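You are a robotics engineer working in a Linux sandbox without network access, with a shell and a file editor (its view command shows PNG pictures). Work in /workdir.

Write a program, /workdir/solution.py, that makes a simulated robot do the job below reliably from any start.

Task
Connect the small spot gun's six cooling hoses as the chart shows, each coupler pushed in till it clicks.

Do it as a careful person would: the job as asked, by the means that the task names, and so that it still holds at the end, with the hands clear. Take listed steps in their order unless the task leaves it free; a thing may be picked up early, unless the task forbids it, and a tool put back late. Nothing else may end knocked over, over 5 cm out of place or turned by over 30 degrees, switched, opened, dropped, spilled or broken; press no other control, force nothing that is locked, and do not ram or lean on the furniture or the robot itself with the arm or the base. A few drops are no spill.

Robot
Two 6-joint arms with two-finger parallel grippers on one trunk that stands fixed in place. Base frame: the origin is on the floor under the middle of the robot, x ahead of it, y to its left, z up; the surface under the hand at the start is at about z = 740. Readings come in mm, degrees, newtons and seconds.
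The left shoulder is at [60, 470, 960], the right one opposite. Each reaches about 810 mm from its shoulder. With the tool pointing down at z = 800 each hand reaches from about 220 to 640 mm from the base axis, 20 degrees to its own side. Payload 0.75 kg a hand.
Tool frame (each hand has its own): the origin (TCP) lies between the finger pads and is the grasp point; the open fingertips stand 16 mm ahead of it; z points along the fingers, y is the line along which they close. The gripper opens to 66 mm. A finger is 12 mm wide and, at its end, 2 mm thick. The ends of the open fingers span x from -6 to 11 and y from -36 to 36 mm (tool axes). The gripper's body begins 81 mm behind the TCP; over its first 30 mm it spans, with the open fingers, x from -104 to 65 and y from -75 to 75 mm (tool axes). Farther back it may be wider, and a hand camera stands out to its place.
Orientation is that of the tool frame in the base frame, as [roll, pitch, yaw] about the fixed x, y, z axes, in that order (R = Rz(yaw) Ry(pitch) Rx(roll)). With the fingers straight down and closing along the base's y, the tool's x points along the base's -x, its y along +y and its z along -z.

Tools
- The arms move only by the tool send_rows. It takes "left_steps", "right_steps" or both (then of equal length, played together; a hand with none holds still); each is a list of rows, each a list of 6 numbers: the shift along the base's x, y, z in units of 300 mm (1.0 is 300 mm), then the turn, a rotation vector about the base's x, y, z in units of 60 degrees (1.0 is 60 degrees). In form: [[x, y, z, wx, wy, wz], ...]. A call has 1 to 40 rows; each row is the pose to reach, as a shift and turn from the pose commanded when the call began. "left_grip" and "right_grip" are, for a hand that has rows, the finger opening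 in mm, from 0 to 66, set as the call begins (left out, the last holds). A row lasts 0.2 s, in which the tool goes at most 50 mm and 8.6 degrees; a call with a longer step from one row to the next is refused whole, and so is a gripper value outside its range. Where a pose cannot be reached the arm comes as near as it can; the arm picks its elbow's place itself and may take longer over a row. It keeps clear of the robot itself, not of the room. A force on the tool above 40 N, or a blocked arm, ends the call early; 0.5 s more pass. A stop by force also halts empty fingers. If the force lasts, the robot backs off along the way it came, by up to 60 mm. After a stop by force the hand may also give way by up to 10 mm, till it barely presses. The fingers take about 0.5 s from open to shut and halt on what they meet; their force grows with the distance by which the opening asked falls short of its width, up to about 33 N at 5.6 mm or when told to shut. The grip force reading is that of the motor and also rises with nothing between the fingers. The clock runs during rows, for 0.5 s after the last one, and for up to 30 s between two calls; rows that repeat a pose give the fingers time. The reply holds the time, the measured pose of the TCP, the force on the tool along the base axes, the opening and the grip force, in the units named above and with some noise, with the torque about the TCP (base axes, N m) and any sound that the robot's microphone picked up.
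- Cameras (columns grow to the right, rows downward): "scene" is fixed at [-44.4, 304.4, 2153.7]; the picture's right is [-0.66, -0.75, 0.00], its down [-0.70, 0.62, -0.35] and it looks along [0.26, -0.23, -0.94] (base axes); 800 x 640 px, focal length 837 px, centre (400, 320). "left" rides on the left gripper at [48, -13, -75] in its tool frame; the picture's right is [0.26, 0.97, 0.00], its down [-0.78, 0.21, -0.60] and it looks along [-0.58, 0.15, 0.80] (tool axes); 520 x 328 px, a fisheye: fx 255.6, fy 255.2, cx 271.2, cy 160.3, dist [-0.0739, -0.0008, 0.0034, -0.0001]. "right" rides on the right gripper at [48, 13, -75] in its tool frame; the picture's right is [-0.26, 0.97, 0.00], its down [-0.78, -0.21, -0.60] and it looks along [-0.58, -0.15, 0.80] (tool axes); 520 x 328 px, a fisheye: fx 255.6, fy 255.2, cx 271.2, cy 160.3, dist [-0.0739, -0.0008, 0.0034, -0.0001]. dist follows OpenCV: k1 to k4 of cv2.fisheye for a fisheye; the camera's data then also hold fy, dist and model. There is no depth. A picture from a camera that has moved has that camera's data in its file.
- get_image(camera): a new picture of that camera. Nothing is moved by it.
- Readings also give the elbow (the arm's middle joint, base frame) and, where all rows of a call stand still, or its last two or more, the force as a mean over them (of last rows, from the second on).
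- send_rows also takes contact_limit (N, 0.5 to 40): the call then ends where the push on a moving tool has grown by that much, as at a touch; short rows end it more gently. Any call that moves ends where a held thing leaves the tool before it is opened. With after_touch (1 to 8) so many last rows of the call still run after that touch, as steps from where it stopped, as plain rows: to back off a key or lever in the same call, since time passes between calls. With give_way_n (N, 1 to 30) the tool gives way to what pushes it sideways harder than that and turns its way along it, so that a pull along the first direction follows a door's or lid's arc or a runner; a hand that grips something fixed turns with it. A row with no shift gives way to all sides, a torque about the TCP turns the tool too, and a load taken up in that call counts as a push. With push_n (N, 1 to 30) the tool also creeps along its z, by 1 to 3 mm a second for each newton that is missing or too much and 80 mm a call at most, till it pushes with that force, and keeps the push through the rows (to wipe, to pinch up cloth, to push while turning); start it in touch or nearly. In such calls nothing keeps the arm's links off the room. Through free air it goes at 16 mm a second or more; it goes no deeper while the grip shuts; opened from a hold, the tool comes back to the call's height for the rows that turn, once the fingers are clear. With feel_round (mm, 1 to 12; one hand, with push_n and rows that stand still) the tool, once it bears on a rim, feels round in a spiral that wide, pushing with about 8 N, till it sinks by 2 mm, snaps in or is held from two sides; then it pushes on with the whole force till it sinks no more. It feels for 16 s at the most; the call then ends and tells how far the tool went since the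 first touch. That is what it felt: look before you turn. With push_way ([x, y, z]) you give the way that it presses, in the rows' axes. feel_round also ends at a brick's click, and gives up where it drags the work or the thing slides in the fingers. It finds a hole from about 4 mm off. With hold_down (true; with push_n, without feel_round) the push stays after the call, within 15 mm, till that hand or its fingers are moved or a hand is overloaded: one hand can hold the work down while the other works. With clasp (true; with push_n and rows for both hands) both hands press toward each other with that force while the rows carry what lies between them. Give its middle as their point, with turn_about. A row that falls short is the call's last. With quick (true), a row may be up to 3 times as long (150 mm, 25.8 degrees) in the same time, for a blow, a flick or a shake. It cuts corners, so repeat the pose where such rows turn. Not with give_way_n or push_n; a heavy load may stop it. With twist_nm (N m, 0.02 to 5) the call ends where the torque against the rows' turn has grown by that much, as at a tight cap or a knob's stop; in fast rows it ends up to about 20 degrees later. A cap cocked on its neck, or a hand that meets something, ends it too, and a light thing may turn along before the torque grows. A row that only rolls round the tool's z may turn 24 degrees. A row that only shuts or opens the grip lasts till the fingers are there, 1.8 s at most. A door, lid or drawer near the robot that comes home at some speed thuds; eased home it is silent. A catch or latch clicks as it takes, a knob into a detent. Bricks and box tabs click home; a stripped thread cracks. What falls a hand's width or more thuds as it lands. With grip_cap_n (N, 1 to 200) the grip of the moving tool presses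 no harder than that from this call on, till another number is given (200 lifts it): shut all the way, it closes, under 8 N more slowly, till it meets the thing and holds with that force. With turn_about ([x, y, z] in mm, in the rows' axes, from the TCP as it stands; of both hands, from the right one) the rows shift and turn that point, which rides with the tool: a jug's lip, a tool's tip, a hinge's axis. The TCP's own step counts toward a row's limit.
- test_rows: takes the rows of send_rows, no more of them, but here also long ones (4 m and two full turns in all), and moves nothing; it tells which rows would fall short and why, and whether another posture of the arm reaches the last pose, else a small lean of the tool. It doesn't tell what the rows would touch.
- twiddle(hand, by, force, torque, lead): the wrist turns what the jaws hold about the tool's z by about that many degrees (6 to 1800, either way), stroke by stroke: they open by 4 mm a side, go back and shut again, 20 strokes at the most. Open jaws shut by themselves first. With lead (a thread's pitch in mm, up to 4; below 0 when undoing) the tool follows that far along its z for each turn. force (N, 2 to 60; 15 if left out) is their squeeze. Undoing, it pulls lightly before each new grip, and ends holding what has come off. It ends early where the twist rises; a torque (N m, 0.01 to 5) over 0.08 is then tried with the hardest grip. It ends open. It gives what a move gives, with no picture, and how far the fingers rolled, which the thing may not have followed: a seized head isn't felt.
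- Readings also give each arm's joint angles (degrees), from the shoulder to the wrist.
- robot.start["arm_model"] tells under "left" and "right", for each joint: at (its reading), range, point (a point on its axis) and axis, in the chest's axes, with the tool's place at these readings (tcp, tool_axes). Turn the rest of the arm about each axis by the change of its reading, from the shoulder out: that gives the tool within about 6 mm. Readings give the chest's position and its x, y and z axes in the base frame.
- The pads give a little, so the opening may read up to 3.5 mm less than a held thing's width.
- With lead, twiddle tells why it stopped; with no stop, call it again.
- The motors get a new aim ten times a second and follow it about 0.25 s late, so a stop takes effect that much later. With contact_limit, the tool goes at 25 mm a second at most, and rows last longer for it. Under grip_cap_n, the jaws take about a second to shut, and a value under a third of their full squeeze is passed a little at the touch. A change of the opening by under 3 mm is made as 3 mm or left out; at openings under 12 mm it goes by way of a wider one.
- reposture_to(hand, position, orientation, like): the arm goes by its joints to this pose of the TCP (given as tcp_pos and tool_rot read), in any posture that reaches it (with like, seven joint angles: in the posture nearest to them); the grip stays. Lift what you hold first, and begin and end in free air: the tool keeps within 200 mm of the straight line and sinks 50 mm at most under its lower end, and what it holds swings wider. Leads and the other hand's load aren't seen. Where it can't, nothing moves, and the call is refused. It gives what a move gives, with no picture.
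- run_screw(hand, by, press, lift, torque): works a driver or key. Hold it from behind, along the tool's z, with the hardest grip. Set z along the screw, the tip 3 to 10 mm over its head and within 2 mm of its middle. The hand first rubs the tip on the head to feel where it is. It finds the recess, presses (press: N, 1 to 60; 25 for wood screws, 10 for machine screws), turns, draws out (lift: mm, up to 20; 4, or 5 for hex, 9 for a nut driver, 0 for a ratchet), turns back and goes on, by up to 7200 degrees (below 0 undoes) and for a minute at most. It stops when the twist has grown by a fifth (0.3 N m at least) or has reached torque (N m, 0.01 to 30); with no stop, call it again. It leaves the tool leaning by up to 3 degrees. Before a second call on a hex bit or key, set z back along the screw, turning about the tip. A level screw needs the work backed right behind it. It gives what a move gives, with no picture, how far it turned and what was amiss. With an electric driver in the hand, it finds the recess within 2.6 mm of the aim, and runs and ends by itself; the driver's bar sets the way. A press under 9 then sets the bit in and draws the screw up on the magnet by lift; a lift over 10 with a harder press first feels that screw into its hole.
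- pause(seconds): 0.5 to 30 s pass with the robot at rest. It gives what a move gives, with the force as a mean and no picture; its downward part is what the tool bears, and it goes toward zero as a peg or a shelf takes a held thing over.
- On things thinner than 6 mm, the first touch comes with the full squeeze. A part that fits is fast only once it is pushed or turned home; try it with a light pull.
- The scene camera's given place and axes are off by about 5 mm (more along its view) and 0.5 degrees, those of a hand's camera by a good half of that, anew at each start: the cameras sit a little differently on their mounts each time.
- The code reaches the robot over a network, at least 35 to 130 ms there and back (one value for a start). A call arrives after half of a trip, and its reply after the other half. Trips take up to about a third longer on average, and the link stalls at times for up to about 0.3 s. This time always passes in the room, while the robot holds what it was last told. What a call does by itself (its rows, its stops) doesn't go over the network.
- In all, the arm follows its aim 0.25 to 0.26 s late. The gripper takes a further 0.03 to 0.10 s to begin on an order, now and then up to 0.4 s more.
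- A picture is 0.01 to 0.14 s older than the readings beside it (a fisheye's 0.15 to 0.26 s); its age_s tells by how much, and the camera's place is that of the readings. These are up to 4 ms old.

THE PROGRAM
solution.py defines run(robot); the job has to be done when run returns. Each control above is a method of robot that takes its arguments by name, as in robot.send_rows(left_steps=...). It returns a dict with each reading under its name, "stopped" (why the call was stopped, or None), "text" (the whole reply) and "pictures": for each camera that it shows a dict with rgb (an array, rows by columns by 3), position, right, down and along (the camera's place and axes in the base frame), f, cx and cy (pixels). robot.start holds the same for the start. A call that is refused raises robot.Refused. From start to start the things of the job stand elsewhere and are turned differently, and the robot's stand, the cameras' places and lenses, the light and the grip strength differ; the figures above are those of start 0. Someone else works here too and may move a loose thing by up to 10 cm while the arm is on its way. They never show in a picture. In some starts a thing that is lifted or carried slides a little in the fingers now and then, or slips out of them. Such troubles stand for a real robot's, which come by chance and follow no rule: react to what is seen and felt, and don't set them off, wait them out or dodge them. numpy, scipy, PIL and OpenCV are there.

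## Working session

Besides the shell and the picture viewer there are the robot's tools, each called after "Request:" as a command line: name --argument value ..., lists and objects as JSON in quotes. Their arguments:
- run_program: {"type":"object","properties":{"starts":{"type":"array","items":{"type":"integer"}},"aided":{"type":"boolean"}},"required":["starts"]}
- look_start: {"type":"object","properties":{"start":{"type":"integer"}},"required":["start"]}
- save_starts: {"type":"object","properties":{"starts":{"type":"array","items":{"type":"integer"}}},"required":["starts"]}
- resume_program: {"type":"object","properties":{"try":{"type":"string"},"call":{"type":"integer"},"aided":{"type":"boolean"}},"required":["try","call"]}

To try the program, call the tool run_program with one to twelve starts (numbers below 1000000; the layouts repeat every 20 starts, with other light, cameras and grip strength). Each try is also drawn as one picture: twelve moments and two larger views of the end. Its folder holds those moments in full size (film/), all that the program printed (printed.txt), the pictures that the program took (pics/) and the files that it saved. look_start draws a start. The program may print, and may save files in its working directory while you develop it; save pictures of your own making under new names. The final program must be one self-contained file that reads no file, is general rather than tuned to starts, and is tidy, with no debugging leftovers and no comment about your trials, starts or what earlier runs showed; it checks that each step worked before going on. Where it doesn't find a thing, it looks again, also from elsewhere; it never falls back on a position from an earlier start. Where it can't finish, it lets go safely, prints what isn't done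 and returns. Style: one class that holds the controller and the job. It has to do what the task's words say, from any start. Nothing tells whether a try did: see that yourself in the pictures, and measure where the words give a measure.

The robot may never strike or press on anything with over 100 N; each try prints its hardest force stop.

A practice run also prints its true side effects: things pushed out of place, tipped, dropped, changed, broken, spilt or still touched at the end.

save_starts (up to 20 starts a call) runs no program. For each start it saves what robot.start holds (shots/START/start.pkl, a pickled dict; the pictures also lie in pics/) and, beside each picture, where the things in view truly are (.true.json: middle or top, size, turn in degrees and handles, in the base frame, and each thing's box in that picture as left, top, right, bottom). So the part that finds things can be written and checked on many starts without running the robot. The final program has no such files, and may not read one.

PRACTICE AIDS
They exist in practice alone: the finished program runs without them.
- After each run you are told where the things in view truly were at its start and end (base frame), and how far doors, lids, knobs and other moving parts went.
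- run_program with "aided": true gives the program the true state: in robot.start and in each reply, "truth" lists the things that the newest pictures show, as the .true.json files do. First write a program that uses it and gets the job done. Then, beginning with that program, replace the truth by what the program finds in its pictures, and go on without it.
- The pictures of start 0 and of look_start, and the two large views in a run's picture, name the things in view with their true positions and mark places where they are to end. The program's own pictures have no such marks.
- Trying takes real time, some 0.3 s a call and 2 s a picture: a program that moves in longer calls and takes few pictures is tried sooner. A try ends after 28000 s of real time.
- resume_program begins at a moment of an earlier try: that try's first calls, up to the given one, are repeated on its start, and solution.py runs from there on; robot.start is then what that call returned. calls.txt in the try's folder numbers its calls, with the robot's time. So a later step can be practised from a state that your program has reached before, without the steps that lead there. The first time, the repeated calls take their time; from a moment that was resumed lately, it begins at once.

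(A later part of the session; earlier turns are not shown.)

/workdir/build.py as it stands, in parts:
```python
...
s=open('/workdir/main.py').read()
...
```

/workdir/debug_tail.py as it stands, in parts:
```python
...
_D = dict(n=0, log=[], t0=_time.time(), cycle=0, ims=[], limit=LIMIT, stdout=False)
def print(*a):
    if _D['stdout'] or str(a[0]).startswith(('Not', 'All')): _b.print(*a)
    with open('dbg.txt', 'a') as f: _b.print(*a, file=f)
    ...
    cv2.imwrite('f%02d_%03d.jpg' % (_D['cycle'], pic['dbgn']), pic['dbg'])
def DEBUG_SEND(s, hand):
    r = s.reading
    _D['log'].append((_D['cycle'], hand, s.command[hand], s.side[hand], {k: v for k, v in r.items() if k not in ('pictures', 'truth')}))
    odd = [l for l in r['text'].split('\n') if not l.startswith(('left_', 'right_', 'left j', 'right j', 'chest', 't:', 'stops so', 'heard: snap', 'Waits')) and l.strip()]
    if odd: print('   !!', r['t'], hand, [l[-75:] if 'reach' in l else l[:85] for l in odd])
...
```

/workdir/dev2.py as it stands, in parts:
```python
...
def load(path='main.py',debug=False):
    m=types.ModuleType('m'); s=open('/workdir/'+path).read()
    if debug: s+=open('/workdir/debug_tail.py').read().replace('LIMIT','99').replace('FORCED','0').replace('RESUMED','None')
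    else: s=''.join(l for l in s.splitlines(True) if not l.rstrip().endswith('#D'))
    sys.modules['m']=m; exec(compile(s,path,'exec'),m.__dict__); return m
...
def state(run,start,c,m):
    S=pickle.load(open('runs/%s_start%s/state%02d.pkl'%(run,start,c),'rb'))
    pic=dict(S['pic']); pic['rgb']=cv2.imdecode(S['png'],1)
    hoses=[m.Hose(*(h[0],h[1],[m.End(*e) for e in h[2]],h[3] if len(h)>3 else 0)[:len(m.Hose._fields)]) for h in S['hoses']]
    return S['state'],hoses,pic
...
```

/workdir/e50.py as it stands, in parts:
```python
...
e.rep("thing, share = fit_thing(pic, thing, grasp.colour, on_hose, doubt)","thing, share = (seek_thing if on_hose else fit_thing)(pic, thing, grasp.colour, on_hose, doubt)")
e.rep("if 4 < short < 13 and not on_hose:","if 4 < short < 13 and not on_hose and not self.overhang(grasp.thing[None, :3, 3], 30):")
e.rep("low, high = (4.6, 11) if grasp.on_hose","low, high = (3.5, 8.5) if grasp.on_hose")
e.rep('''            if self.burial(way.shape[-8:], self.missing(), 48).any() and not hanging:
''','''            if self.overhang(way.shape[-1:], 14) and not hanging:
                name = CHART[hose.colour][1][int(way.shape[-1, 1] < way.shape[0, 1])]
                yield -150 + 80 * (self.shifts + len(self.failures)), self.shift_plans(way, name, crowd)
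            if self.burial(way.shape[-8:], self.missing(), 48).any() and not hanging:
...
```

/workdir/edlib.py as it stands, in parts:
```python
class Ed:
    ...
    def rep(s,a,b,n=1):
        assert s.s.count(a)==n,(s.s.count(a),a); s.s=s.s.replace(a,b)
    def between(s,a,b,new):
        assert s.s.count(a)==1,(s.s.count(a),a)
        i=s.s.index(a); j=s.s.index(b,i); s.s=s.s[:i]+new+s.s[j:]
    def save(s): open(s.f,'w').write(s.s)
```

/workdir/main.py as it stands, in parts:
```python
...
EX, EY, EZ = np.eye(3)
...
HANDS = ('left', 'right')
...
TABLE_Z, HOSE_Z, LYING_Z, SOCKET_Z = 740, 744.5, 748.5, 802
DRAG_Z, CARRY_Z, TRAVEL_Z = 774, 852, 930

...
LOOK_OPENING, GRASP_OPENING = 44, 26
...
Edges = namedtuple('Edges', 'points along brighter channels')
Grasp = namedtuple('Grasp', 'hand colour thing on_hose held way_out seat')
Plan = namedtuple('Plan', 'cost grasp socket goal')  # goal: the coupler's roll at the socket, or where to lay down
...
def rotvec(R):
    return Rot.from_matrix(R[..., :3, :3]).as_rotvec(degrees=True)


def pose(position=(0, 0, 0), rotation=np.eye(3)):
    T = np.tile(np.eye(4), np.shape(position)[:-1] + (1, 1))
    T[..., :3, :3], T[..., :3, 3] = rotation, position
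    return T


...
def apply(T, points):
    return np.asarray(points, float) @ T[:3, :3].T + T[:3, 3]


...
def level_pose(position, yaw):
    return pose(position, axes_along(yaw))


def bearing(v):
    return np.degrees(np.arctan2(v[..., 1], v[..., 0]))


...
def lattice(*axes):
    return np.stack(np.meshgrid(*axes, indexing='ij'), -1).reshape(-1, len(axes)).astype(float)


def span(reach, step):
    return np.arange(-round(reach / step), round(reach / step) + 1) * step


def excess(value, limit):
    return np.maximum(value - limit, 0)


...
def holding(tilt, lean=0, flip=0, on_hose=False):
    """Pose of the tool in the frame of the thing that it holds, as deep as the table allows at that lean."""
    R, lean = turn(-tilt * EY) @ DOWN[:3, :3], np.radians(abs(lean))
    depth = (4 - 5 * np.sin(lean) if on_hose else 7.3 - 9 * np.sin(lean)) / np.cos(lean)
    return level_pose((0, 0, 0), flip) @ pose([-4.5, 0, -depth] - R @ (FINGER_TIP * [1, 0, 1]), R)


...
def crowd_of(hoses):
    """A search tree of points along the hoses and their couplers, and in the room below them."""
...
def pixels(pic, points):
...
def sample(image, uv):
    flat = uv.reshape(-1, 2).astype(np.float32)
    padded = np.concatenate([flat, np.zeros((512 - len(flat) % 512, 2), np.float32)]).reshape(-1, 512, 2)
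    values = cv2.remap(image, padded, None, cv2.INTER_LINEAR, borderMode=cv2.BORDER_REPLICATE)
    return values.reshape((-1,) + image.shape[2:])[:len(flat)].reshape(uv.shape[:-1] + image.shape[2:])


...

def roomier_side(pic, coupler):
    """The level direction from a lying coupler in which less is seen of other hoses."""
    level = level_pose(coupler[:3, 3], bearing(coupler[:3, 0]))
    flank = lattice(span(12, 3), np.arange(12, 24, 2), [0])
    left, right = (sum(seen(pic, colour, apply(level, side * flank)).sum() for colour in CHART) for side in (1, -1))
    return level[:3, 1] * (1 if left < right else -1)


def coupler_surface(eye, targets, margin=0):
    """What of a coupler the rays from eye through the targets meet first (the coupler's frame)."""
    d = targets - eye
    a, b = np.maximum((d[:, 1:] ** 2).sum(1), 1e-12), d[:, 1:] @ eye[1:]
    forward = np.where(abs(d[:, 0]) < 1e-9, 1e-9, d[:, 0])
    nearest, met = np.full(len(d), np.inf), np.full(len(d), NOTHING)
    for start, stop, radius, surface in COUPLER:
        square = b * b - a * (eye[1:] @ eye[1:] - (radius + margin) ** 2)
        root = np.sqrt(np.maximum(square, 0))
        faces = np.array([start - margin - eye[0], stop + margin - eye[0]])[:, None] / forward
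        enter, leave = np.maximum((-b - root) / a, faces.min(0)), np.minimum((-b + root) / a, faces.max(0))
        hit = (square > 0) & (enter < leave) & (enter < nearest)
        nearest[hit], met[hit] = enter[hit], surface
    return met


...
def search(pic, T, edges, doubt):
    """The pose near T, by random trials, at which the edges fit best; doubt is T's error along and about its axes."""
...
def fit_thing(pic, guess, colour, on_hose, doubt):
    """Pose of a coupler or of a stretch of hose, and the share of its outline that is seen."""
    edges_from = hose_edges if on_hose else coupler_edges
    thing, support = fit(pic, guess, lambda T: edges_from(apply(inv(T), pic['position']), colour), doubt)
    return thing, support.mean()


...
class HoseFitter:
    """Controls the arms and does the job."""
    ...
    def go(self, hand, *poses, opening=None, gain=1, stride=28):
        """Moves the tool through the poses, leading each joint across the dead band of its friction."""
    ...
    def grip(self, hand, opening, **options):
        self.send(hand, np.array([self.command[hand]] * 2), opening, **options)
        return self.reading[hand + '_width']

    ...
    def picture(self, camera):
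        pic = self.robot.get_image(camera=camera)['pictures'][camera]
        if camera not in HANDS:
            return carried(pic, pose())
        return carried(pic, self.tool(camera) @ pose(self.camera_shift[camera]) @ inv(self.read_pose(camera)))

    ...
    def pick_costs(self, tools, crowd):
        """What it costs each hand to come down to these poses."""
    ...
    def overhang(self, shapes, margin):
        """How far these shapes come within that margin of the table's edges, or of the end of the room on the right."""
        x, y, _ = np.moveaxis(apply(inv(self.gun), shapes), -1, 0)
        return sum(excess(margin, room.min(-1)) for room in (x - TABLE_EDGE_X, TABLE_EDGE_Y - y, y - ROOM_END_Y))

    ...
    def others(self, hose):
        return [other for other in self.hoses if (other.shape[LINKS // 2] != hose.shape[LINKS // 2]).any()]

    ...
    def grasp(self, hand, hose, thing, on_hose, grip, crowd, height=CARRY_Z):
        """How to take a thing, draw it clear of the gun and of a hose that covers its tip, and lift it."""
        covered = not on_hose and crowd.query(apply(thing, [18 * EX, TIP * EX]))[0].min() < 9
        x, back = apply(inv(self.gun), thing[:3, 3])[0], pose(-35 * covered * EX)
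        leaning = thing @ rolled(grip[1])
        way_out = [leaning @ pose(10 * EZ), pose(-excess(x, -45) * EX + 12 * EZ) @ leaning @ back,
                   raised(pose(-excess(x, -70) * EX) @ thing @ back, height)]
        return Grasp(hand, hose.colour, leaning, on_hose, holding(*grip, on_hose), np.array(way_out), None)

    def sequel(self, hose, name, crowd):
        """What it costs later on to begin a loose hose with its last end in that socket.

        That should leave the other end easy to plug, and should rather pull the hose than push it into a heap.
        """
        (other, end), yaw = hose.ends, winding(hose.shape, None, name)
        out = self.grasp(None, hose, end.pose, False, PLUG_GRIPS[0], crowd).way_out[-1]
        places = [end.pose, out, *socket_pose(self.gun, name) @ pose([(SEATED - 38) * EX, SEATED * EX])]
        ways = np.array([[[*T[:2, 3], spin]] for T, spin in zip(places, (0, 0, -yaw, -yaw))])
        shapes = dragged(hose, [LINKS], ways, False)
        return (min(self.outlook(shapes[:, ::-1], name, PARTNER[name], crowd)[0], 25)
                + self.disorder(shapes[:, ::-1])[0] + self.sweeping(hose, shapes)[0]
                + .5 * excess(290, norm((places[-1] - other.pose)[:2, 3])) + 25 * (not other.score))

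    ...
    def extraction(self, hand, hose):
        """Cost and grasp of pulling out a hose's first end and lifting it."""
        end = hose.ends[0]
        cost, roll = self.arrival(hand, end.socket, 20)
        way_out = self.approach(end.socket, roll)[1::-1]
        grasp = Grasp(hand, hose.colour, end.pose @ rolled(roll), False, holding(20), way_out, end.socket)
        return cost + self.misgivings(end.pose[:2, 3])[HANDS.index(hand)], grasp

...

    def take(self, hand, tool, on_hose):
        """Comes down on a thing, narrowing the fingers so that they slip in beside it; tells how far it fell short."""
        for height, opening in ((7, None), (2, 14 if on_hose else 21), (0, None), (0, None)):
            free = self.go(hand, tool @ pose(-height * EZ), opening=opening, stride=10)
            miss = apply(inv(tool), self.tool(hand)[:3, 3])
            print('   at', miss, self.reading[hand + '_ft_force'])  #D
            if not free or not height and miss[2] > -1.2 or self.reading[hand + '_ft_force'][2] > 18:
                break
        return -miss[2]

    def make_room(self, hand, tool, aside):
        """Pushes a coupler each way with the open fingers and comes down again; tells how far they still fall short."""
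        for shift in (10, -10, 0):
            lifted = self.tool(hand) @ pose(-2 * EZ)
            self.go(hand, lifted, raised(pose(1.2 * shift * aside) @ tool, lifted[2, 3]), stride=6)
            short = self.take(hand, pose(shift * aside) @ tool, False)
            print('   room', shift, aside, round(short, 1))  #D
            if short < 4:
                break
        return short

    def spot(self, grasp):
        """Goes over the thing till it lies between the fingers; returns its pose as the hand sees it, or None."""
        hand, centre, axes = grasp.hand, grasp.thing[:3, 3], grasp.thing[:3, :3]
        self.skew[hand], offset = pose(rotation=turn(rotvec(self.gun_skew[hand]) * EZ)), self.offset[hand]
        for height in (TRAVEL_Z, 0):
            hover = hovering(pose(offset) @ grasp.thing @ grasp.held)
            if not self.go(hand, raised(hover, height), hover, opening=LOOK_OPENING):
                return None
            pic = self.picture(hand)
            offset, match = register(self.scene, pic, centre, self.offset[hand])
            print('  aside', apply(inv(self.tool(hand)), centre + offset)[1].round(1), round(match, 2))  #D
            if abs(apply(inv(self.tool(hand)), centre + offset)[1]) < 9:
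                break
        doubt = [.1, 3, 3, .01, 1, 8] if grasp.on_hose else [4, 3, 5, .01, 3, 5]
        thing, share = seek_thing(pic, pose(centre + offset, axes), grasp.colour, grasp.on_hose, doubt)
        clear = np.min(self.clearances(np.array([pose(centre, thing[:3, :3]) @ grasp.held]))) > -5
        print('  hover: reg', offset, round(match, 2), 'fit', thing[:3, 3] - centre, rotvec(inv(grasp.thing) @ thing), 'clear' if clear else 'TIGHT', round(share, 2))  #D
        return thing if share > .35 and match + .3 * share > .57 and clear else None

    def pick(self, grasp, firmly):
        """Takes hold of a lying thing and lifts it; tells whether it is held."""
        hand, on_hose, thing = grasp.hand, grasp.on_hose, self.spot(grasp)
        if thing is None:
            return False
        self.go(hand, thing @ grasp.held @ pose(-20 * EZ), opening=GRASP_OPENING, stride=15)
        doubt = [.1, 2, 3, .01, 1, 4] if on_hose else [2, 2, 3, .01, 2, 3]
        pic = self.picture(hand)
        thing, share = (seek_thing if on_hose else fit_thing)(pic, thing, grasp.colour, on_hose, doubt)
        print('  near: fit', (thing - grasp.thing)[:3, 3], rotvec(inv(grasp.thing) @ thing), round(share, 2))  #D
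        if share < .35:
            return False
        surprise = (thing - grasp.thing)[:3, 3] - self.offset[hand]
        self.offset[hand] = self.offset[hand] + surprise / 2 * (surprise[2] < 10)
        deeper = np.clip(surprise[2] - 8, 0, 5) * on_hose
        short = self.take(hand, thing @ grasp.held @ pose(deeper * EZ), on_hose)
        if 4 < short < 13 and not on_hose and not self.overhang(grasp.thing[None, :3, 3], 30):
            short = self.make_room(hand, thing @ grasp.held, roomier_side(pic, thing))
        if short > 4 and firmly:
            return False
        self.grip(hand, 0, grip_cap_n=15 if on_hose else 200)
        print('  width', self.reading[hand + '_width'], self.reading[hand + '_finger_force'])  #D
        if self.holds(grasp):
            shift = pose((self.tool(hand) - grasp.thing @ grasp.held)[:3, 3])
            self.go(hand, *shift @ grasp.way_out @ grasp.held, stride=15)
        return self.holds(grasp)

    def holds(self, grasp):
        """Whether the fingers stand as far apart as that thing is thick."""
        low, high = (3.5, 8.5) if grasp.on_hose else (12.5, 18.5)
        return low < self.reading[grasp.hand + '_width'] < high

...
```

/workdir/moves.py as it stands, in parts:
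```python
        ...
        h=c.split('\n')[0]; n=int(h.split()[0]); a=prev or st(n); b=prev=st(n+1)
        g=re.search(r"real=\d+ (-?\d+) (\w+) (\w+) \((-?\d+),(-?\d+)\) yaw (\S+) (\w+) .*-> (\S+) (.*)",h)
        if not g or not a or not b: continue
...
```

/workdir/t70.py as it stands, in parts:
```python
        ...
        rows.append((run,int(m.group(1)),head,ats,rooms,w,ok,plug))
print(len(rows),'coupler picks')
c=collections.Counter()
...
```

View /workdir/v/m.png

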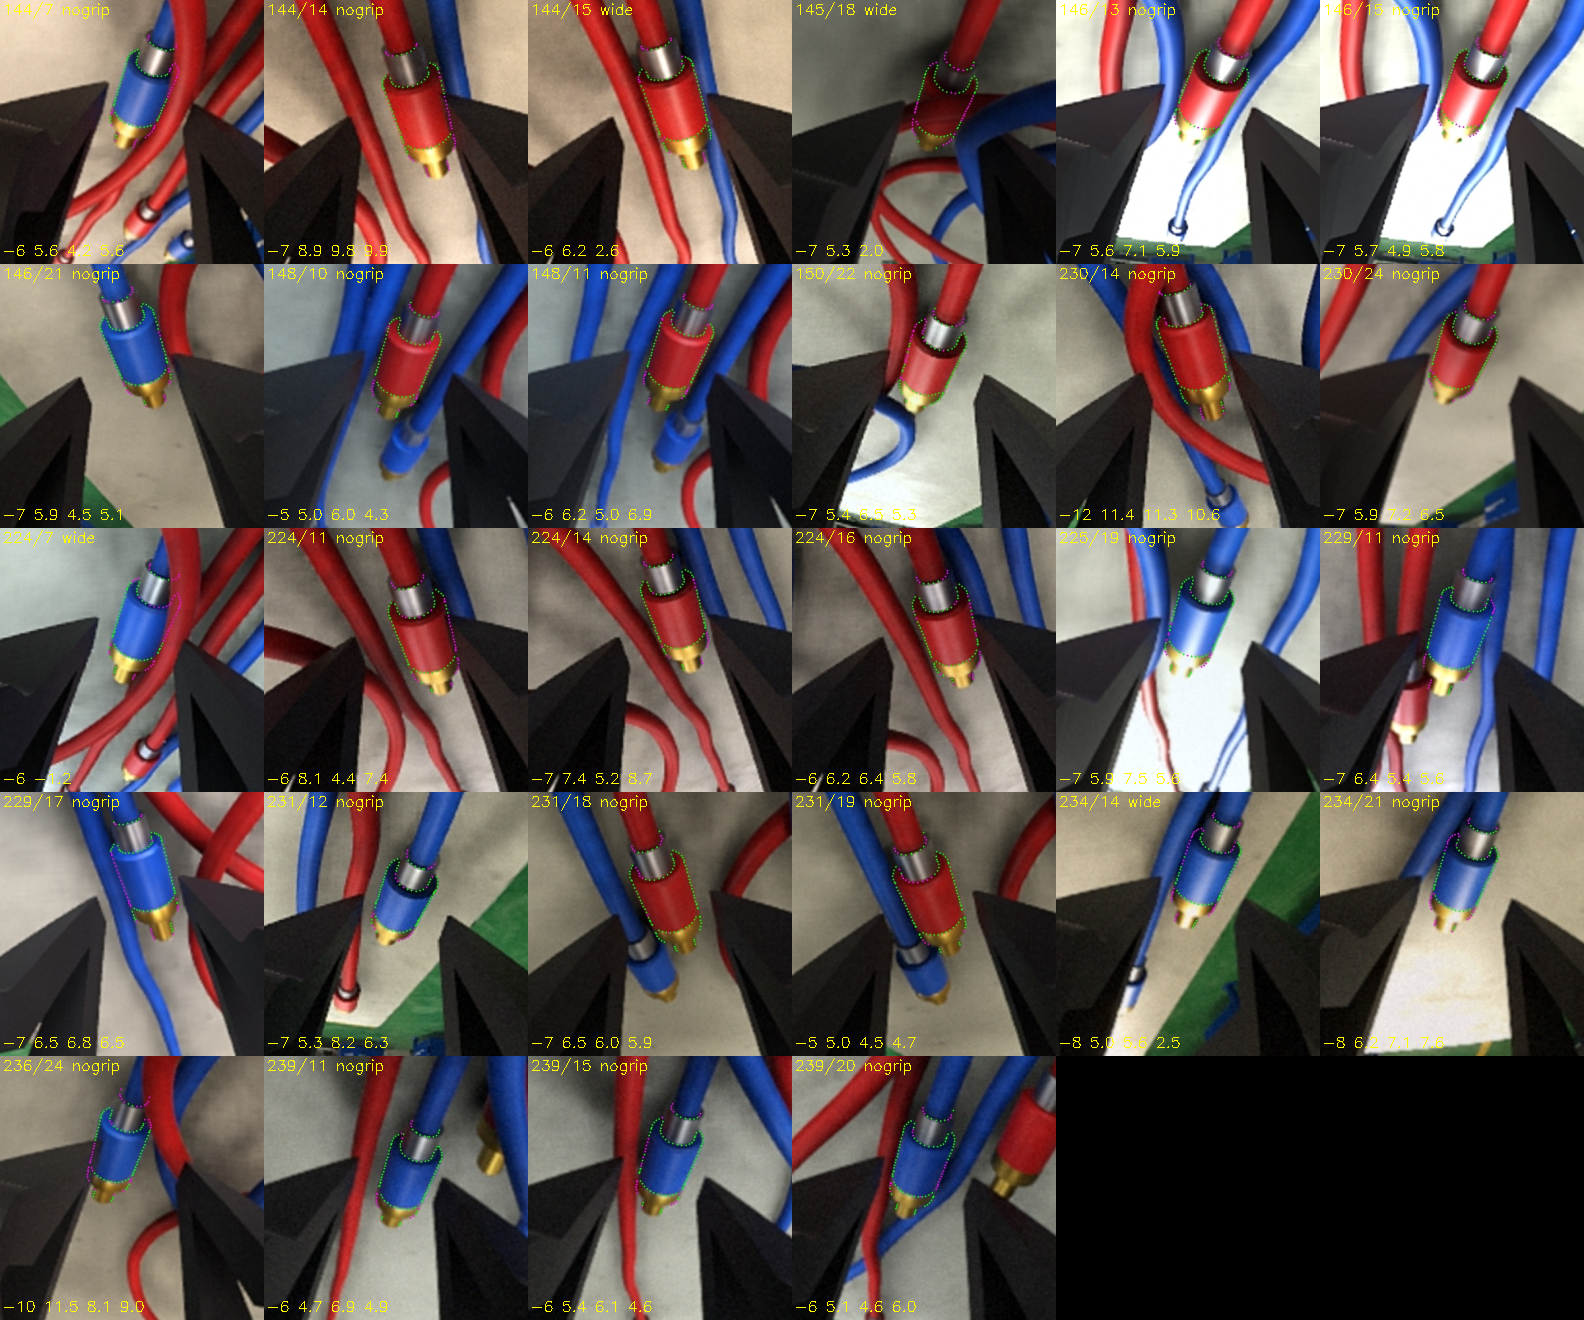

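```bash
cd /workdir && cat build.py; sed -n 90,140p debug_tail.py; cat dev2.py; cat plan_test.py; head -5 runs/051_start234/calls.txt; cat callmap.py
```

```text
import sys,re,pickle,zlib,base64
# build.py final | build.py CYCLES [FORCED [RUN/start/cycle]]
s=open('/workdir/main.py').read()
if sys.argv[1]=='final':
    s=''.join(l for l in s.splitlines(True) if not l.rstrip().endswith('#D'))
else:
    R='None'
    if len(sys.argv)>3:
        run,st,c=sys.argv[3].split('/'); d='/workdir/runs/%s_start%s'%(run,st); S=pickle.load(open(d+'/state%02d.pkl'%int(c),'rb'))
        R=repr(base64.b64encode(zlib.compress(pickle.dumps(dict(state=S['state'],hoses=S['hoses'])))).decode()); print('t =',S['t'])
        L=open(d+'/calls.txt').read().splitlines()
        print([l[:70] for l in L if any(abs(float(x)-S['t'])<.6 for x in re.findall(r'\d+\.\d+',l)[:1])])
    s+=open('/workdir/debug_tail.py').read().replace('LIMIT',sys.argv[1]).replace('FORCED',(sys.argv[2:] or ['0'])[0]).replace('RESUMED',R)
open('/workdir/solution.py','w').write(s)
HoseFitter.missing, HoseFitter.choices = _forced_missing, _forced_choices
_go = HoseFitter.go
def _filmed_go(s, hand, *poses, **kw):
    if len(poses) < 6: return _go(s, hand, *poses, **kw)
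    for k, T in enumerate(poses):
        ok = _go(s, hand, T, **kw); print('   way', s.tool(hand)[:3, 3], s.reading[hand + '_ft_force'], s.reading[hand + '_width'], ok)
        if k > 2: cv2.imwrite('way%02d_%d.jpg' % (_D['cycle'], k), s.picture('scene')['rgb'][150:520, 150:620, ::-1])
        if not ok: break
    return ok
_RESUME = RESUMED
if _RESUME: HoseFitter.go = _filmed_go
def run(robot):
    if _RESUME:
        import base64, zlib
        S = _pickle.loads(zlib.decompress(base64.b64decode(_RESUME))); s = HoseFitter.__new__(HoseFitter); s.__dict__.update(S['state']); s.robot, s.reading = robot, robot.start
        s.hoses = [Hose(h[0], h[1], [End(*e) for e in h[2]], h[3]) for h in S['hoses']]; s.park = lambda hand: s.__dict__.pop('park') and 0 if hand == 'right' and s.__dict__.get('_n') else s.__dict__.update(_n=hand == 'right' or s.__dict__.get('_n'))
        s.parking = S['state'].get('parking') or {h: parking_pose(s.shoulder[h], np.array([100, 0, 2000])) for h in HANDS}
        s.locate_gun = lambda: True; s.calibrate = lambda hand: True; s.shifts = 0; s.failures = []
    else: s = HoseFitter(robot)
    try: s.run(); _top(s, None)
    except _Done: _b.print('cycle limit')
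import re,glob,json,pickle,sys,os,types,numpy as np,cv2
def load(path='main.py',debug=False):
    m=types.ModuleType('m'); s=open('/workdir/'+path).read()
    if debug: s+=open('/workdir/debug_tail.py').read().replace('LIMIT','99').replace('FORCED','0').replace('RESUMED','None')
    else: s=''.join(l for l in s.splitlines(True) if not l.rstrip().endswith('#D'))
    sys.modules['m']=m; exec(compile(s,path,'exec'),m.__dict__); return m
def loadpic(f):
    d=json.load(open(f[:-4]+'.json')); d={k:(np.array(v,float) if isinstance(v,list) else v) for k,v in d.items()}
    d['rgb']=cv2.imread(f)[...,::-1].copy(); return d
def nums(s): return [float(x) for x in re.findall(r'-?\d+\.?\d*',s)]
def state(run,start,c,m):
    S=pickle.load(open('runs/%s_start%s/state%02d.pkl'%(run,start,c),'rb'))
    pic=dict(S['pic']); pic['rgb']=cv2.imdecode(S['png'],1)
    hoses=[m.Hose(*(h[0],h[1],[m.End(*e) for e in h[2]],h[3] if len(h)>3 else 0)[:len(m.Hose._fields)]) for h in S['hoses']]
    return S['state'],hoses,pic
def events(d):
    "hand pictures with their debug lines"
    T=open(d+'/dbg.txt').read(); files=[f for f in sorted(glob.glob(d+'/pics/*.png')) if 'scene' not in f and '/000_' not in f]
    ev=[]
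    for c in T.split('\n== ')[1:]:
        h=c.split('\n')[0]
        for l in c.split('\n'):
            if l.startswith(('  hover','  near','  sight','  lodged','  seat')): ev.append((int(h.split()[0]),h,l))
    return [(f,)+e for f,e in zip(files[len(files)-len(ev):],ev)]
# plan on saved states: plan_test.py RUN start/cycle ...
from dev2 import *
import time
m=load(debug=True); m._D['stdout']=True
for a in sys.argv[2:]:
    s,c=a.split('/'); st,H,pic=state(sys.argv[1],s,int(c),m); os.chdir('tmp')
    f=m.HoseFitter.__new__(m.HoseFitter); f.__dict__.update(st); f.clicked=set(f.clicked); f.hoses=H; f.reading={'t':0}
    f.parking={h:m.parking_pose(f.shoulder[h],pic['position']) for h in m.HANDS}
    f.picture=lambda cam:dict(pic)
    print(a); t=time.time(); f.survey(); t1=time.time(); p=f.best_plan(); print('  ->',m._desc(p),'%.1f %.1f'%(t1-t,time.time()-t1)); os.chdir('..')
1 4.0 s send_rows
2 8.6 s send_rows
3 8.7 s get_image
4 13.0 s send_rows
5 14.0 s send_rows
# callmap.py RUN START: call number of each scene picture
import sys,glob,os
d='runs/%s_start%s/'%tuple(sys.argv[1:3]); num=lambda f:int(os.path.basename(f).split('_')[0])
pics=[f for f in sorted(glob.glob(d+'pics/*.png'),key=num) if num(f)]
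calls=[l.split() for l in open(d+'calls.txt') if 'get_image' in l]
print(len(pics),len(calls)); k=-1
for f,c in zip(pics,calls):
    if 'scene' in f: k+=1; print('\nsurvey',k,end=': ')
    print('%s(%s,%s)'%(c[0],os.path.basename(f)[:-4],c[1]),end=' ')
```

```bash
cd /workdir && cat > e73.py <<'E'
from edlib import Ed
e=Ed('main.py')
e.rep("Grasp = namedtuple('Grasp', 'hand colour thing on_hose held way_out seat')",
      "Grasp = namedtuple('Grasp', 'hand colour thing on_hose held way_out seat crowd')")
e.rep("np.array(way_out), None)", "np.array(way_out), None, crowd)")
e.rep("holding(20), way_out, end.socket)", "holding(20), way_out, end.socket, None)")
e.between("def roomier_side(pic, coupler):", "def coupler_surface(", "")
e.rep('''    def sequel(self, hose, name, crowd):''', '''    def refuge(self, grasp):
        """The motion that brings a hemmed-in coupler to a place nearby where the fingers can get at it."""
        steps, level = lattice(span(16, 16), span(64, 4), [0]), level_pose(grasp.thing[:3, 3], bearing(grasp.thing[:3, 0]))
        moves = level @ level_pose(steps, steps[:, 1] / 6) @ inv(level)
        places = moves @ grasp.thing
        bodies = (places[:, None] @ pose(lattice((-14, -4, 6), [0], [0])))[..., :3, 3]
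        costs = (2 * excess(24, grasp.crowd.query(bodies)[0].min(1)) + .2 * norm(steps, axis=1) + self.overhang(bodies, 35)
                 + .5 * self.pick_costs(places @ grasp.held, grasp.crowd)[:, HANDS.index(grasp.hand)])
        print('   refuge', steps[costs.argmin()], grasp.crowd.query(bodies)[0].min(1)[costs.argmin()].round(), costs.min().round())  #D
        return moves[costs.argmin()]

    def sequel(self, hose, name, crowd):''')
e.between("    def make_room(self, hand, tool, aside):", "    def spot(self, grasp):", '''    def move_aside(self, grasp, coupler):
        """Takes a hemmed-in coupler by its top and sets it down in a free place, where it is left between the fingers.

        Returns its pose as the hand sees it there, or None.
        """
        hand, move = grasp.hand, self.refuge(grasp)
        self.go(hand, self.tool(hand) @ pose(-1.5 * EZ))
        self.grip(hand, 0, grip_cap_n=20)
        print('   top width', self.reading[hand + '_width'], apply(inv(coupler @ grasp.held), self.tool(hand)[:3, 3]))  #D
        if not self.holds(grasp):
            return None
        tool, lift = self.tool(hand), pose(16 * EZ)
        self.go(hand, lift @ tool, lift @ move @ tool, stride=10)
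        print('   carried', self.reading[hand + '_width'], self.reading[hand + '_ft_force'])  #D
        self.go(hand, move @ tool, stride=8)
        print('   down', self.reading[hand + '_width'], self.reading[hand + '_ft_force'], (self.tool(hand) - move @ tool)[:3, 3])  #D
        guess = self.tool(hand) @ inv(tool) @ coupler
        self.grip(hand, GRASP_OPENING - 3)
        coupler, share = fit_thing(self.picture(hand), guess, grasp.colour, False, [5, 3, 4, .01, 5, 5])
        print('   anew', (inv(guess) @ coupler)[:3, 3], rotvec(inv(guess) @ coupler), round(share, 2))  #D
        return coupler if share > .35 else None

''')
e.rep('''        pic = self.picture(hand)
        thing, share = (seek_thing if on_hose else fit_thing)(pic, thing, grasp.colour, on_hose, doubt)''',
'''        thing, share = (seek_thing if on_hose else fit_thing)(self.picture(hand), thing, grasp.colour, on_hose, doubt)''')
e.rep('''        if 4 < short < 13 and not on_hose and not self.overhang(grasp.thing[None, :3, 3], 30):
            short = self.make_room(hand, thing @ grasp.held, roomier_side(pic, thing))
''','''        if 4 < short < 13 and not on_hose:
            thing = self.move_aside(grasp, thing)
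            if thing is None:
                return False
            short = self.take(hand, thing @ grasp.held, False)
''')
e.save()
E
cat edlib.py; python3 e73.py && python3 lint.py
cat > t72.py <<'E'
# refuges for recorded wedged picks
import sys,glob,cv2,numpy as np,re
sys.argv,args=sys.argv[:1],sys.argv[1:]
exec(open('t70.py').read().split("print(len(rows)")[0])
from dev2 import *
m=load(debug=True); m._D['stdout']=True
tiles=[]
for run,n,head,ats,rooms,w,ok,plug in rows:
    if not (rooms or ats and ats[-1][2]<-4) or int(run[:3])<50: continue
    st,H,pic=state(run[:3],run.split('start')[1],n,m); os.chdir('tmp')
    f=m.HoseFitter.__new__(m.HoseFitter); f.__dict__.update(st); f.hoses=H
    hand=head.split()[1]; x,y=map(float,re.search(r'\((-?\d+),(-?\d+)\)',head).groups())
    tilt,lean=map(float,re.search(r'tilt (\d+) lean (-?\d+)',head).groups())
    hose,end=min(((h,e) for h in H for e in h.ends),key=lambda t:np.hypot(*(t[1].pose[:2,3]-(x,y))))
    crowd=m.crowd_of(f.others(hose)); g=f.grasp(hand,hose,end.pose,False,(tilt,lean,180*('flip' in head)),crowd)
    print(run,n,end=''); mv=f.refuge(g); os.chdir('..')
    xs=x+90-np.arange(180); ys=y+110-np.arange(220)
    o=m.sample(pic['rgb'],m.pixels(pic,m.lattice(xs,ys,[748.]))).reshape(180,220,3)[...,::-1].copy()
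    for T,c in ((end.pose,(255,255,255)),(mv@end.pose,(0,255,0))):
        P=m.apply(T,[[-15,-8,0],[15,-8,0],[29,0,0],[15,8,0],[-15,8,0]]); cv2.polylines(o,[np.c_[y+110-P[:,1],x+90-P[:,0]].round().astype(np.int32)],True,c,1)
    cv2.putText(o,'%s/%d'%(run[-3:],n),(2,14),0,.5,(0,0,0),1); tiles.append(o)
while len(tiles)%7: tiles.append(0*tiles[0])
cv2.imwrite('v/m.png',np.vstack([np.hstack(tiles[i:i+7]) for i in range(0,len(tiles),7)]))
E
python3 t72.py
```

```text
class Ed:
    def __init__(s,f): s.f=f; s.s=open(f).read()
    def rep(s,a,b,n=1):
        assert s.s.count(a)==n,(s.s.count(a),a); s.s=s.s.replace(a,b)
    def between(s,a,b,new):
        assert s.s.count(a)==1,(s.s.count(a),a)
        i=s.s.index(a); j=s.s.index(b,i); s.s=s.s[:i]+new+s.s[j:]
    def save(s): open(s.f,'w').write(s.s)
unused top ['_os', 'DEBUG_TRACE', 'run']
unused method __init__
go UNDEFINED {'stride', 'opening', 'gain'}
DEBUG_OPTION unused {'s'}
run UNDEFINED {'base64', 'zlib'}
attr never read []
050_start230 1   refuge [0. 0. 0.] 15.0 28.0
050_start230 2   refuge [  0. -16.   0.] 29.0 7.0
050_start230 14   refuge [16. 60.  0.] 26.0 13.0
050_start230 24   refuge [ 0. 20.  0.] 28.0 4.0
050_start230 25   refuge [ 0. 24.  0.] 34.0 5.0
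051_start224 7   refuge [  0. -16.   0.] 26.0 3.0
051_start224 11   refuge [ 16. -48.   0.] 24.0 10.0
051_start224 14   refuge [-16.  52.   0.] 21.0 36.0
051_start224 16   refuge [  0. -32.   0.] 16.0 32.0
051_start225 19   refuge [16.  8.  0.] 22.0 8.0
051_start225 20   refuge [ 16. -52.   0.] 20.0 21.0
051_start227 11   refuge [16. -4.  0.] 24.0 4.0
051_start228 2   refuge [  0. -40.   0.] 26.0 8.0
051_start229 8   refuge [ 16. -64.   0.] 23.0 16.0
051_start229 11   refuge [ 0. -4.  0.] 12.0 36.0
051_start229 17   refuge [0. 4. 0.] 14.0 29.0
051_start229 21   refuge [  0. -16.   0.] 27.0 6.0
051_start231 12   refuge [-16. -60.   0.] 25.0 13.0
051_start231 18   refuge [  0. -44.   0.] 26.0 9.0
051_start231 19   refuge [  0. -40.   0.] 26.0 8.0
051_start234 12   refuge [-16. -44.   0.] 27.0 9.0
051_start234 14   refuge [-16. -36.   0.] 26.0 8.0
051_start234 17   refuge [  0. -40.   0.] 25.0 8.0
051_start234 21   refuge [ 0. 16.  0.] 26.0 3.0
051_start236 9   refuge [  0. -40.   0.] 25.0 8.0
051_start236 10   refuge [  0. -44.   0.] 26.0 9.0
051_start236 15   refuge [-16. -36.   0.] 22.0 12.0
051_start236 24   refuge [ 0. -8.  0.] 24.0 2.0
051_start239 11   refuge [16.  8.  0.] 24.0 6.0
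051_start239 15   refuge [16. 16.  0.] 28.0 5.0
051_start239 20   refuge [-16. -64.   0.] 22.0 16.0
051_start239 22   refuge [  0. -44.   0.] 24.0 9.0
051_start239 28   refuge [ 0. 16.  0.] 27.0 3.0
```

View /workdir/v/m.png

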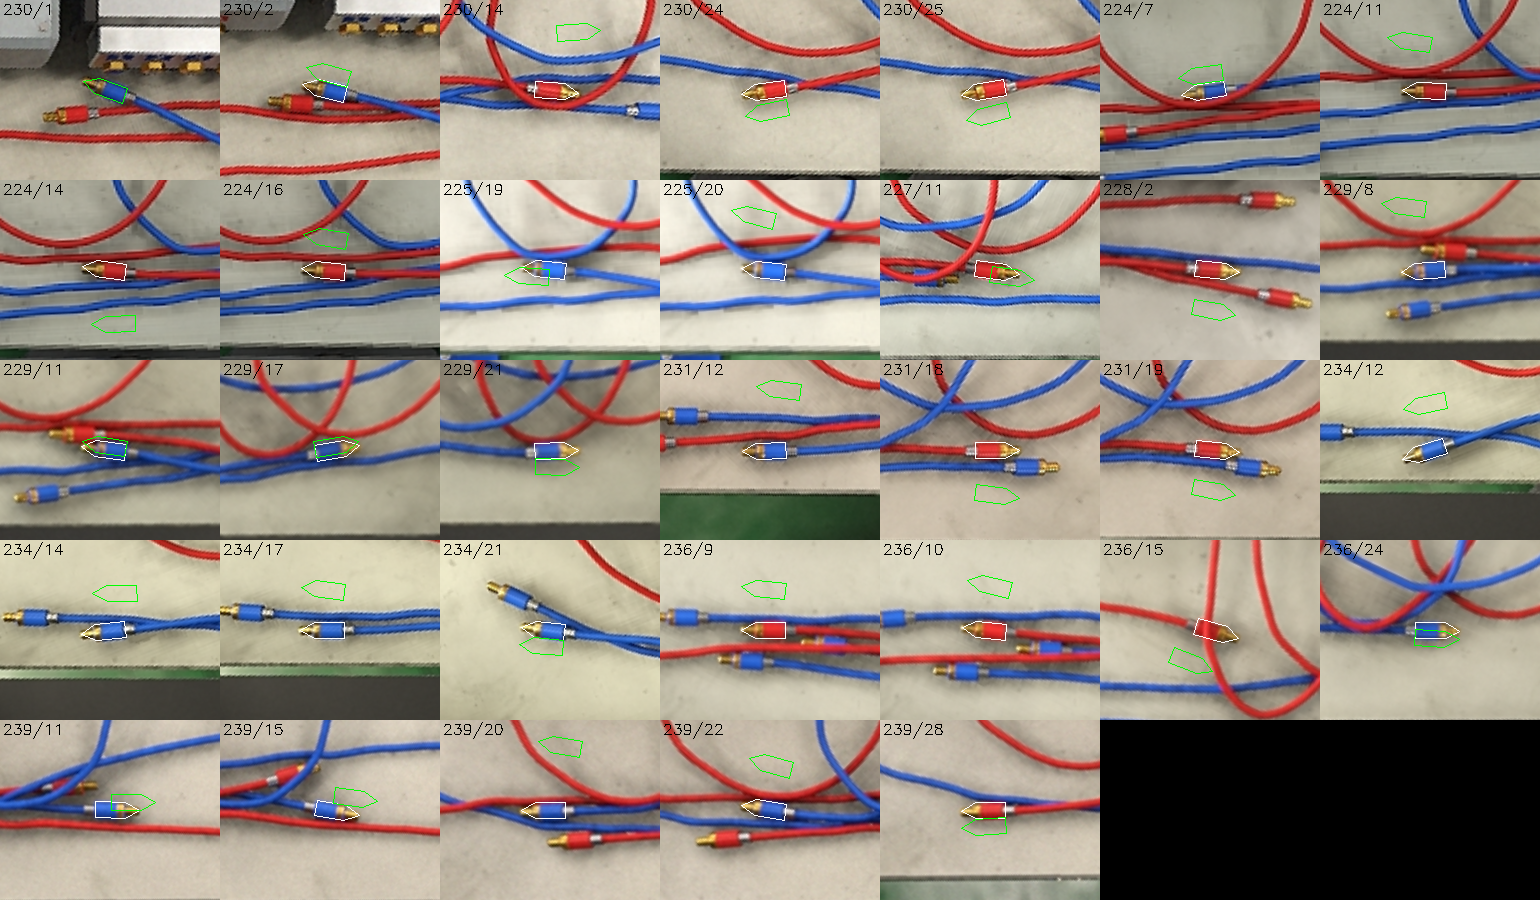

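```bash
cd /workdir && cat > e74.py <<'E'
from edlib import Ed
e=Ed('main.py')
e.between("    def refuge(self, grasp):", "    def sequel(", '''    def refuge(self, grasp):
        """The motion that brings a hemmed-in coupler to a place nearby where the fingers can get at it."""
        level = level_pose(grasp.thing[:3, 3], bearing(grasp.thing[:3, 0]))
        steps = lattice(span(16, 16), np.r_[-64:-15:4, 16:65:4], [0])
        moves = level @ level_pose(steps, steps[:, 1] / 6) @ inv(level)
        bodies = (moves[:, None] @ level @ pose(lattice((-14, -4, 6), [0], [0])))[..., :3, 3]
        paths = np.linspace(level[:3, 3], bodies[:, 1], 6)[1:] + HOP * EZ
        room, headroom = grasp.crowd.query(bodies)[0].min(1), grasp.crowd.query(paths)[0].min(0)
        picks = self.pick_costs(moves @ grasp.thing @ grasp.held, grasp.crowd)[:, HANDS.index(grasp.hand)]
        costs = (2 * excess(25, room) + excess(16, headroom) + .2 * norm(steps, axis=1) + .5 * picks
                 + self.overhang(bodies, 35))
        print('   refuge', steps[costs.argmin()], room[costs.argmin()].round(), headroom[costs.argmin()].round(), costs.min().round())  #D
        return moves[costs.argmin()]

''')
e.rep("DRAG_Z, CARRY_Z, TRAVEL_Z = 774, 852, 930", "DRAG_Z, CARRY_Z, TRAVEL_Z, HOP = 774, 852, 930, 20")
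e.rep("pose(16 * EZ)\n", "pose(HOP * EZ)\n")
e.save()
E
python3 e74.py && python3 t72.py | cut -c1-70 | paste - - ; sed -i "s/if _RESUME: HoseFitter.go = _filmed_go/#/" debug_tail.py; python3 build.py 2 0 051/234/14
```

```text
050_start230 1   refuge [-16. -20.   0.] 25.0 32.0 44.0	050_start230 2   refuge [  0. -16.   0.] 29.0 28.0 7.0
050_start230 14   refuge [16. 60.  0.] 26.0 24.0 13.0	050_start230 24   refuge [ 0. 20.  0.] 28.0 30.0 4.0
050_start230 25   refuge [ 0. 24.  0.] 34.0 32.0 5.0	051_start224 7   refuge [  0. -16.   0.] 26.0 28.0 3.0
051_start224 11   refuge [ 16. -52.   0.] 28.0 24.0 11.0	051_start224 14   refuge [-16.  52.   0.] 21.0 24.0 38.0
051_start224 16   refuge [  0. -32.   0.] 16.0 24.0 34.0	051_start225 19   refuge [ 16. -44.   0.] 25.0 24.0 9.0
051_start225 20   refuge [ 16. -52.   0.] 20.0 24.0 23.0	051_start227 11   refuge [  0. -16.   0.] 15.0 28.0 33.0
051_start228 2   refuge [  0. -40.   0.] 26.0 24.0 8.0	051_start229 8   refuge [ 16. -64.   0.] 23.0 20.0 18.0
051_start229 11   refuge [-16.  52.   0.] 21.0 24.0 43.0	051_start229 17   refuge [ 0. 52.  0.] 11.0 23.0 47.0
051_start229 21   refuge [  0. -16.   0.] 27.0 28.0 6.0	051_start231 12   refuge [-16. -60.   0.] 25.0 24.0 13.0
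051_start231 18   refuge [  0. -44.   0.] 26.0 22.0 9.0	051_start231 19   refuge [  0. -40.   0.] 26.0 23.0 8.0
051_start234 12   refuge [-16. -44.   0.] 27.0 24.0 9.0	051_start234 14   refuge [-16. -36.   0.] 26.0 24.0 8.0
051_start234 17   refuge [  0. -40.   0.] 25.0 24.0 8.0	051_start234 21   refuge [ 0. 16.  0.] 26.0 30.0 3.0
051_start236 9   refuge [  0. -40.   0.] 25.0 24.0 8.0	051_start236 10   refuge [  0. -44.   0.] 26.0 24.0 9.0
051_start236 15   refuge [-16. -36.   0.] 22.0 8.0 22.0	051_start236 24   refuge [  0. -16.   0.] 31.0 34.0 4.0
051_start239 11   refuge [16. 16.  0.] 25.0 31.0 7.0	051_start239 15   refuge [16. 16.  0.] 28.0 29.0 5.0
051_start239 20   refuge [-16. -64.   0.] 22.0 21.0 18.0	051_start239 22   refuge [ 16. -44.   0.] 28.0 24.0 9.0
051_start239 28   refuge [ 0. 16.  0.] 27.0 30.0 3.0	
t = 711.4
['426 711.4 s send_rows', '427 711.5 s get_image']
```

Request:
resume_program --try "051_start234" --call 426

```text
start 234: the program ran to its end; ended at 784 s after 35 calls; force stops 13, the hardest at 40 N; side effects: none; picture: runs/052_start234/film.png
truly, at the start (base frame, mm): blue cooling hose middle [261.0, -72.0, 746.0]; blue hose coupler middle [217.0, 171.0, 749.0], turned -71.0 degrees; blue hose coupler middle [246.0, -319.0, 748.0], turned -12.0 degrees; blue cooling hose middle [219.0, 23.0, 745.0]; blue hose coupler middle [236.0, 272.0, 748.0], turned -3.0 degrees; blue hose coupler middle [210.0, -225.0, 748.0], turned -1.0 degrees; blue cooling hose middle [302.0, -53.0, 745.0]; blue hose coupler middle [293.0, 197.0, 748.0], turned 9.0 degrees; blue hose coupler middle [302.0, -303.0, 748.0], turned 3.0 degrees; red cooling hose middle [426.0, 120.0, 745.0]; red hose coupler middle [422.0, 370.0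, 748.0], turned 4.0 degrees; red hose coupler middle [430.0, -130.0, 748.0], turned 1.0 degrees; red cooling hose middle [369.0, -5.0, 745.0]; red hose coupler middle [377.0, 245.0, 748.0], turned 6.0 degrees; red hose coupler middle [361.0, -255.0, 748.0], turned -1.0 degrees; red cooling hose middle [418.0, 34.0, 749.0]
truly, at the end (base frame, mm): blue cooling hose middle [295.0, -215.0, 789.0]; blue hose coupler middle [280.0, -118.0, 750.0], turned -47.0 degrees; blue hose coupler middle [472.0, -155.0, 802.0], turned -82.0 degrees; blue cooling hose middle [277.0, 20.0, 745.0]; blue hose coupler middle [297.0, 268.0, 749.0], turned -179.0 degrees; blue hose coupler middle [263.0, -229.0, 749.0], turned 4.0 degrees; blue cooling hose middle [365.0, -131.0, 777.0]; blue hose coupler middle [472.0, 18.0, 802.0], turned -85.0 degrees; blue hose coupler middle [472.0, -285.0, 802.0], turned -93.0 degrees; red cooling hose middle [355.0, -209.0, 771.0]; red hose coupler middle [472.0, -90.0, 802.0], turned -13.0 degrees; red hose coupler middle [472.0, -321.0, 802.0], turned 92.0 degrees; red cooling hose middle [354.0, 92.0, 778.0]; red hose coupler middle [472.0, 220.0, 802.0], turned -89.0 degrees; red hose coupler middle [471.0, -18.0, 802.0], turned -90.0 degrees; red cooling hose middle [353.0, -85.0, 795.0]
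cycle limit
```

```bash
cd /workdir && d=$(ls -d runs/* | tail -1) && echo $d && cut -c1-200 $d/dbg.txt | grep -v "^   tip\|option"
```

```text
runs/052_start234
  blue [-89, -73, -70, -54] [['3', 'E', 15], ['C', ((228, 208), 0.77), 7], [((242, 286), 0.84), ((215, -214), 0.81), 8]]
  red [-125, -54, -35, 3] [['B', '4', 8], ['F', '6', 14], ['D', '5', 20]]
== 1 t=711 real=918 -80 left blue (228,208) yaw 97 end tilt 20 lean 20 -> 2 0
  aside -7.7 0.96
  hover: reg [ 3.8 -3.5 -4.9] 0.96 fit [ 1.5 -3.9 -6.3] [-0.  -3.  -0.3] clear 0.59
  near: fit [-0.9 -5.3 -7. ] [ 0.  -4.4 -1.8] 0.57
   at [-1.7 -1.4 -9.1] [5.8, -4.6, 10.4]
   at [-1.5 -1.8 -8.2] [3.9, 4.1, 20.8]
   refuge [-16. -36.   0.] 26.0 24.0 8.0
   top width 13.9 [ 0.2  1.9 -8.5]
   !! 731.7 left ['stopped in row 4 (left hand): the held thing left the tool; the commanded pose is now']
   carried 0.0 [0.5, -0.2, 0.2]
   down 0.0 [-10.4, 11.4, 3.1] [-1.1  2.5 -3. ]
   anew [ 0.1 -2.1  0. ] [-0.   0.  -1.5] 0.01
  FAILED
  blue [-90, -72, -71, -53] [['3', 'E', 15], ['C', ((222, 207), 0.8), 6], [((240, 285), 0.83), ((214, -216), 0.83), 8]]
  red [-124, -55, -33, 5] [['B', '4', 8], ['F', '6', 13], ['D', '5', 21]]
== 2 t=745 real=962 -69 right blue (262,-18) yaw 110 hose tilt 20 lean 0 -> ~ (348,54) yaw 33
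  aside -9.0 0.73
  aside 2.0 0.71
  hover: reg [-5.2 -1.  -4.5] 0.71 fit [ -3.3 -12.6  12.3] [0.  2.  7.7] clear 0.89
  near: fit [ -4.5 -13.3  11.3] [0.  2.  7.5] 0.92
   at [-0.4  0.9 -8. ] [-6.5, -11.7, 4.6]
   at [-0.5  0.4 -1.6] [-6.3, -12.1, 5.6]
   at [ 0.  -0.5  0.3] [-7.2, -12.0, 5.1]
  width 6.1 27.0
  blue [-70, -55, -54, -52] [['3', 'E', 16], [((302, 283), 0.85), ((268, -216), 0.78), 9], ['C', ((283, -106), 0.73), 12]]
  red [-130, -59, -37, 2] [['B', '4', 8], ['F', '6', 13], ['D', '5', 15]]
== 3 t=784 real=1052 1 right blue (283,-106) yaw 44 end tilt 0 lean 0 -> ~ (338,-56) yaw 64
```

```bash
cd /workdir && cp main_050.py main.py && cat > e75.py <<'E'
from edlib import Ed
e=Ed('main.py')
e.rep("Grasp = namedtuple('Grasp', 'hand colour thing on_hose held way_out seat')",
      "Grasp = namedtuple('Grasp', 'hand colour thing on_hose held way_out seat crowd')")
e.rep("np.array(way_out), None)", "np.array(way_out), None, crowd)")
e.rep("holding(20), way_out, end.socket)", "holding(20), way_out, end.socket, None)")
e.between("def roomier_side(pic, coupler):", "def coupler_surface(", "")
e.between("    def take(self, hand, tool, on_hose):", "    def spot(self, grasp):", '''    def descend(self, hand, tool, stages=((0, None), (0, None))):
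        """Comes down to that pose by stages of height and opening; tells how far it fell short."""
        for height, opening in stages:
            free = self.go(hand, tool @ pose(-height * EZ), opening=opening, stride=10)
            miss = apply(inv(tool), self.tool(hand)[:3, 3])
            print('   at', miss, self.reading[hand + '_ft_force'])  #D
            if not free or not height and miss[2] > -1.2 or self.reading[hand + '_ft_force'][2] > 18:
                break
        return -miss[2]

    def take(self, hand, tool, on_hose):
        """Comes down on a thing, narrowing the fingers so that they slip in beside it; tells how far it fell short."""
        return self.descend(hand, tool, ((7, None), (2, 14 if on_hose else 21), (0, None), (0, None)))

    def make_room(self, grasp, coupler, short):
        """Gets the fingers in between a coupler and the hoses that touch it; tells how far they still fall short.

        They come down astride its thin nose or neck, spread the hoses, and slide along to its body.
        """
        hand, tool = grasp.hand, coupler @ grasp.held
        for along in sorted((29, -33), key=lambda x: -grasp.crowd.query(apply(grasp.thing, x * EX))[0]):
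            entry, lift = coupler @ pose(along * EX) @ grasp.held, pose(-(short + 4) * EZ)
            self.go(hand, self.tool(hand) @ pose(-4 * EZ), entry @ lift, opening=GRASP_OPENING - 3, stride=12)
            self.grip(hand, 11)
            short = self.descend(hand, entry)
            print('   room', along, [round(grasp.crowd.query(apply(grasp.thing, x * EX))[0]) for x in (29, -33)], round(short, 1))  #D
            DEBUG_SHOT(self, hand)  #D
            if short < 4:
                self.grip(hand, GRASP_OPENING + 2)
                DEBUG_SHOT(self, hand)  #D
                short = self.descend(hand, tool)
                DEBUG_SHOT(self, hand)  #D
                return short
        self.go(hand, self.tool(hand) @ pose(-4 * EZ), tool @ pose(-(short + 4) * EZ), opening=GRASP_OPENING)
        return self.take(hand, tool, False)

''')
e.rep('''        pic = self.picture(hand)
        thing, share = (seek_thing if on_hose else fit_thing)(pic, thing, grasp.colour, on_hose, doubt)''',
'''        thing, share = (seek_thing if on_hose else fit_thing)(self.picture(hand), thing, grasp.colour, on_hose, doubt)''')
e.rep('''        if 4 < short < 13 and not on_hose and not self.overhang(grasp.thing[None, :3, 3], 30):
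            short = self.make_room(hand, thing @ grasp.held, roomier_side(pic, thing))
''','''        if 4 < short < 13 and not on_hose:
            short = self.make_room(grasp, thing, short)
''')
e.save()
d=Ed('debug_tail.py')
d.rep("def DEBUG_SEND(s, hand):", """def DEBUG_SHOT(s, hand):
    _D['n'] += 1; cv2.imwrite('g%02d_%03d.jpg' % (_D['cycle'], _D['n']), cv2.resize(s.picture(hand)['rgb'][:260, 130:410, ::-1], None, fx=2, fy=2, interpolation=cv2.INTER_CUBIC))
def DEBUG_SEND(s, hand):""")
d.save()
E
python3 e75.py && python3 build.py 1 0 051/234/14 && python3 -c "import solution"
```

```text
t = 711.4
['426 711.4 s send_rows', '427 711.5 s get_image']
```

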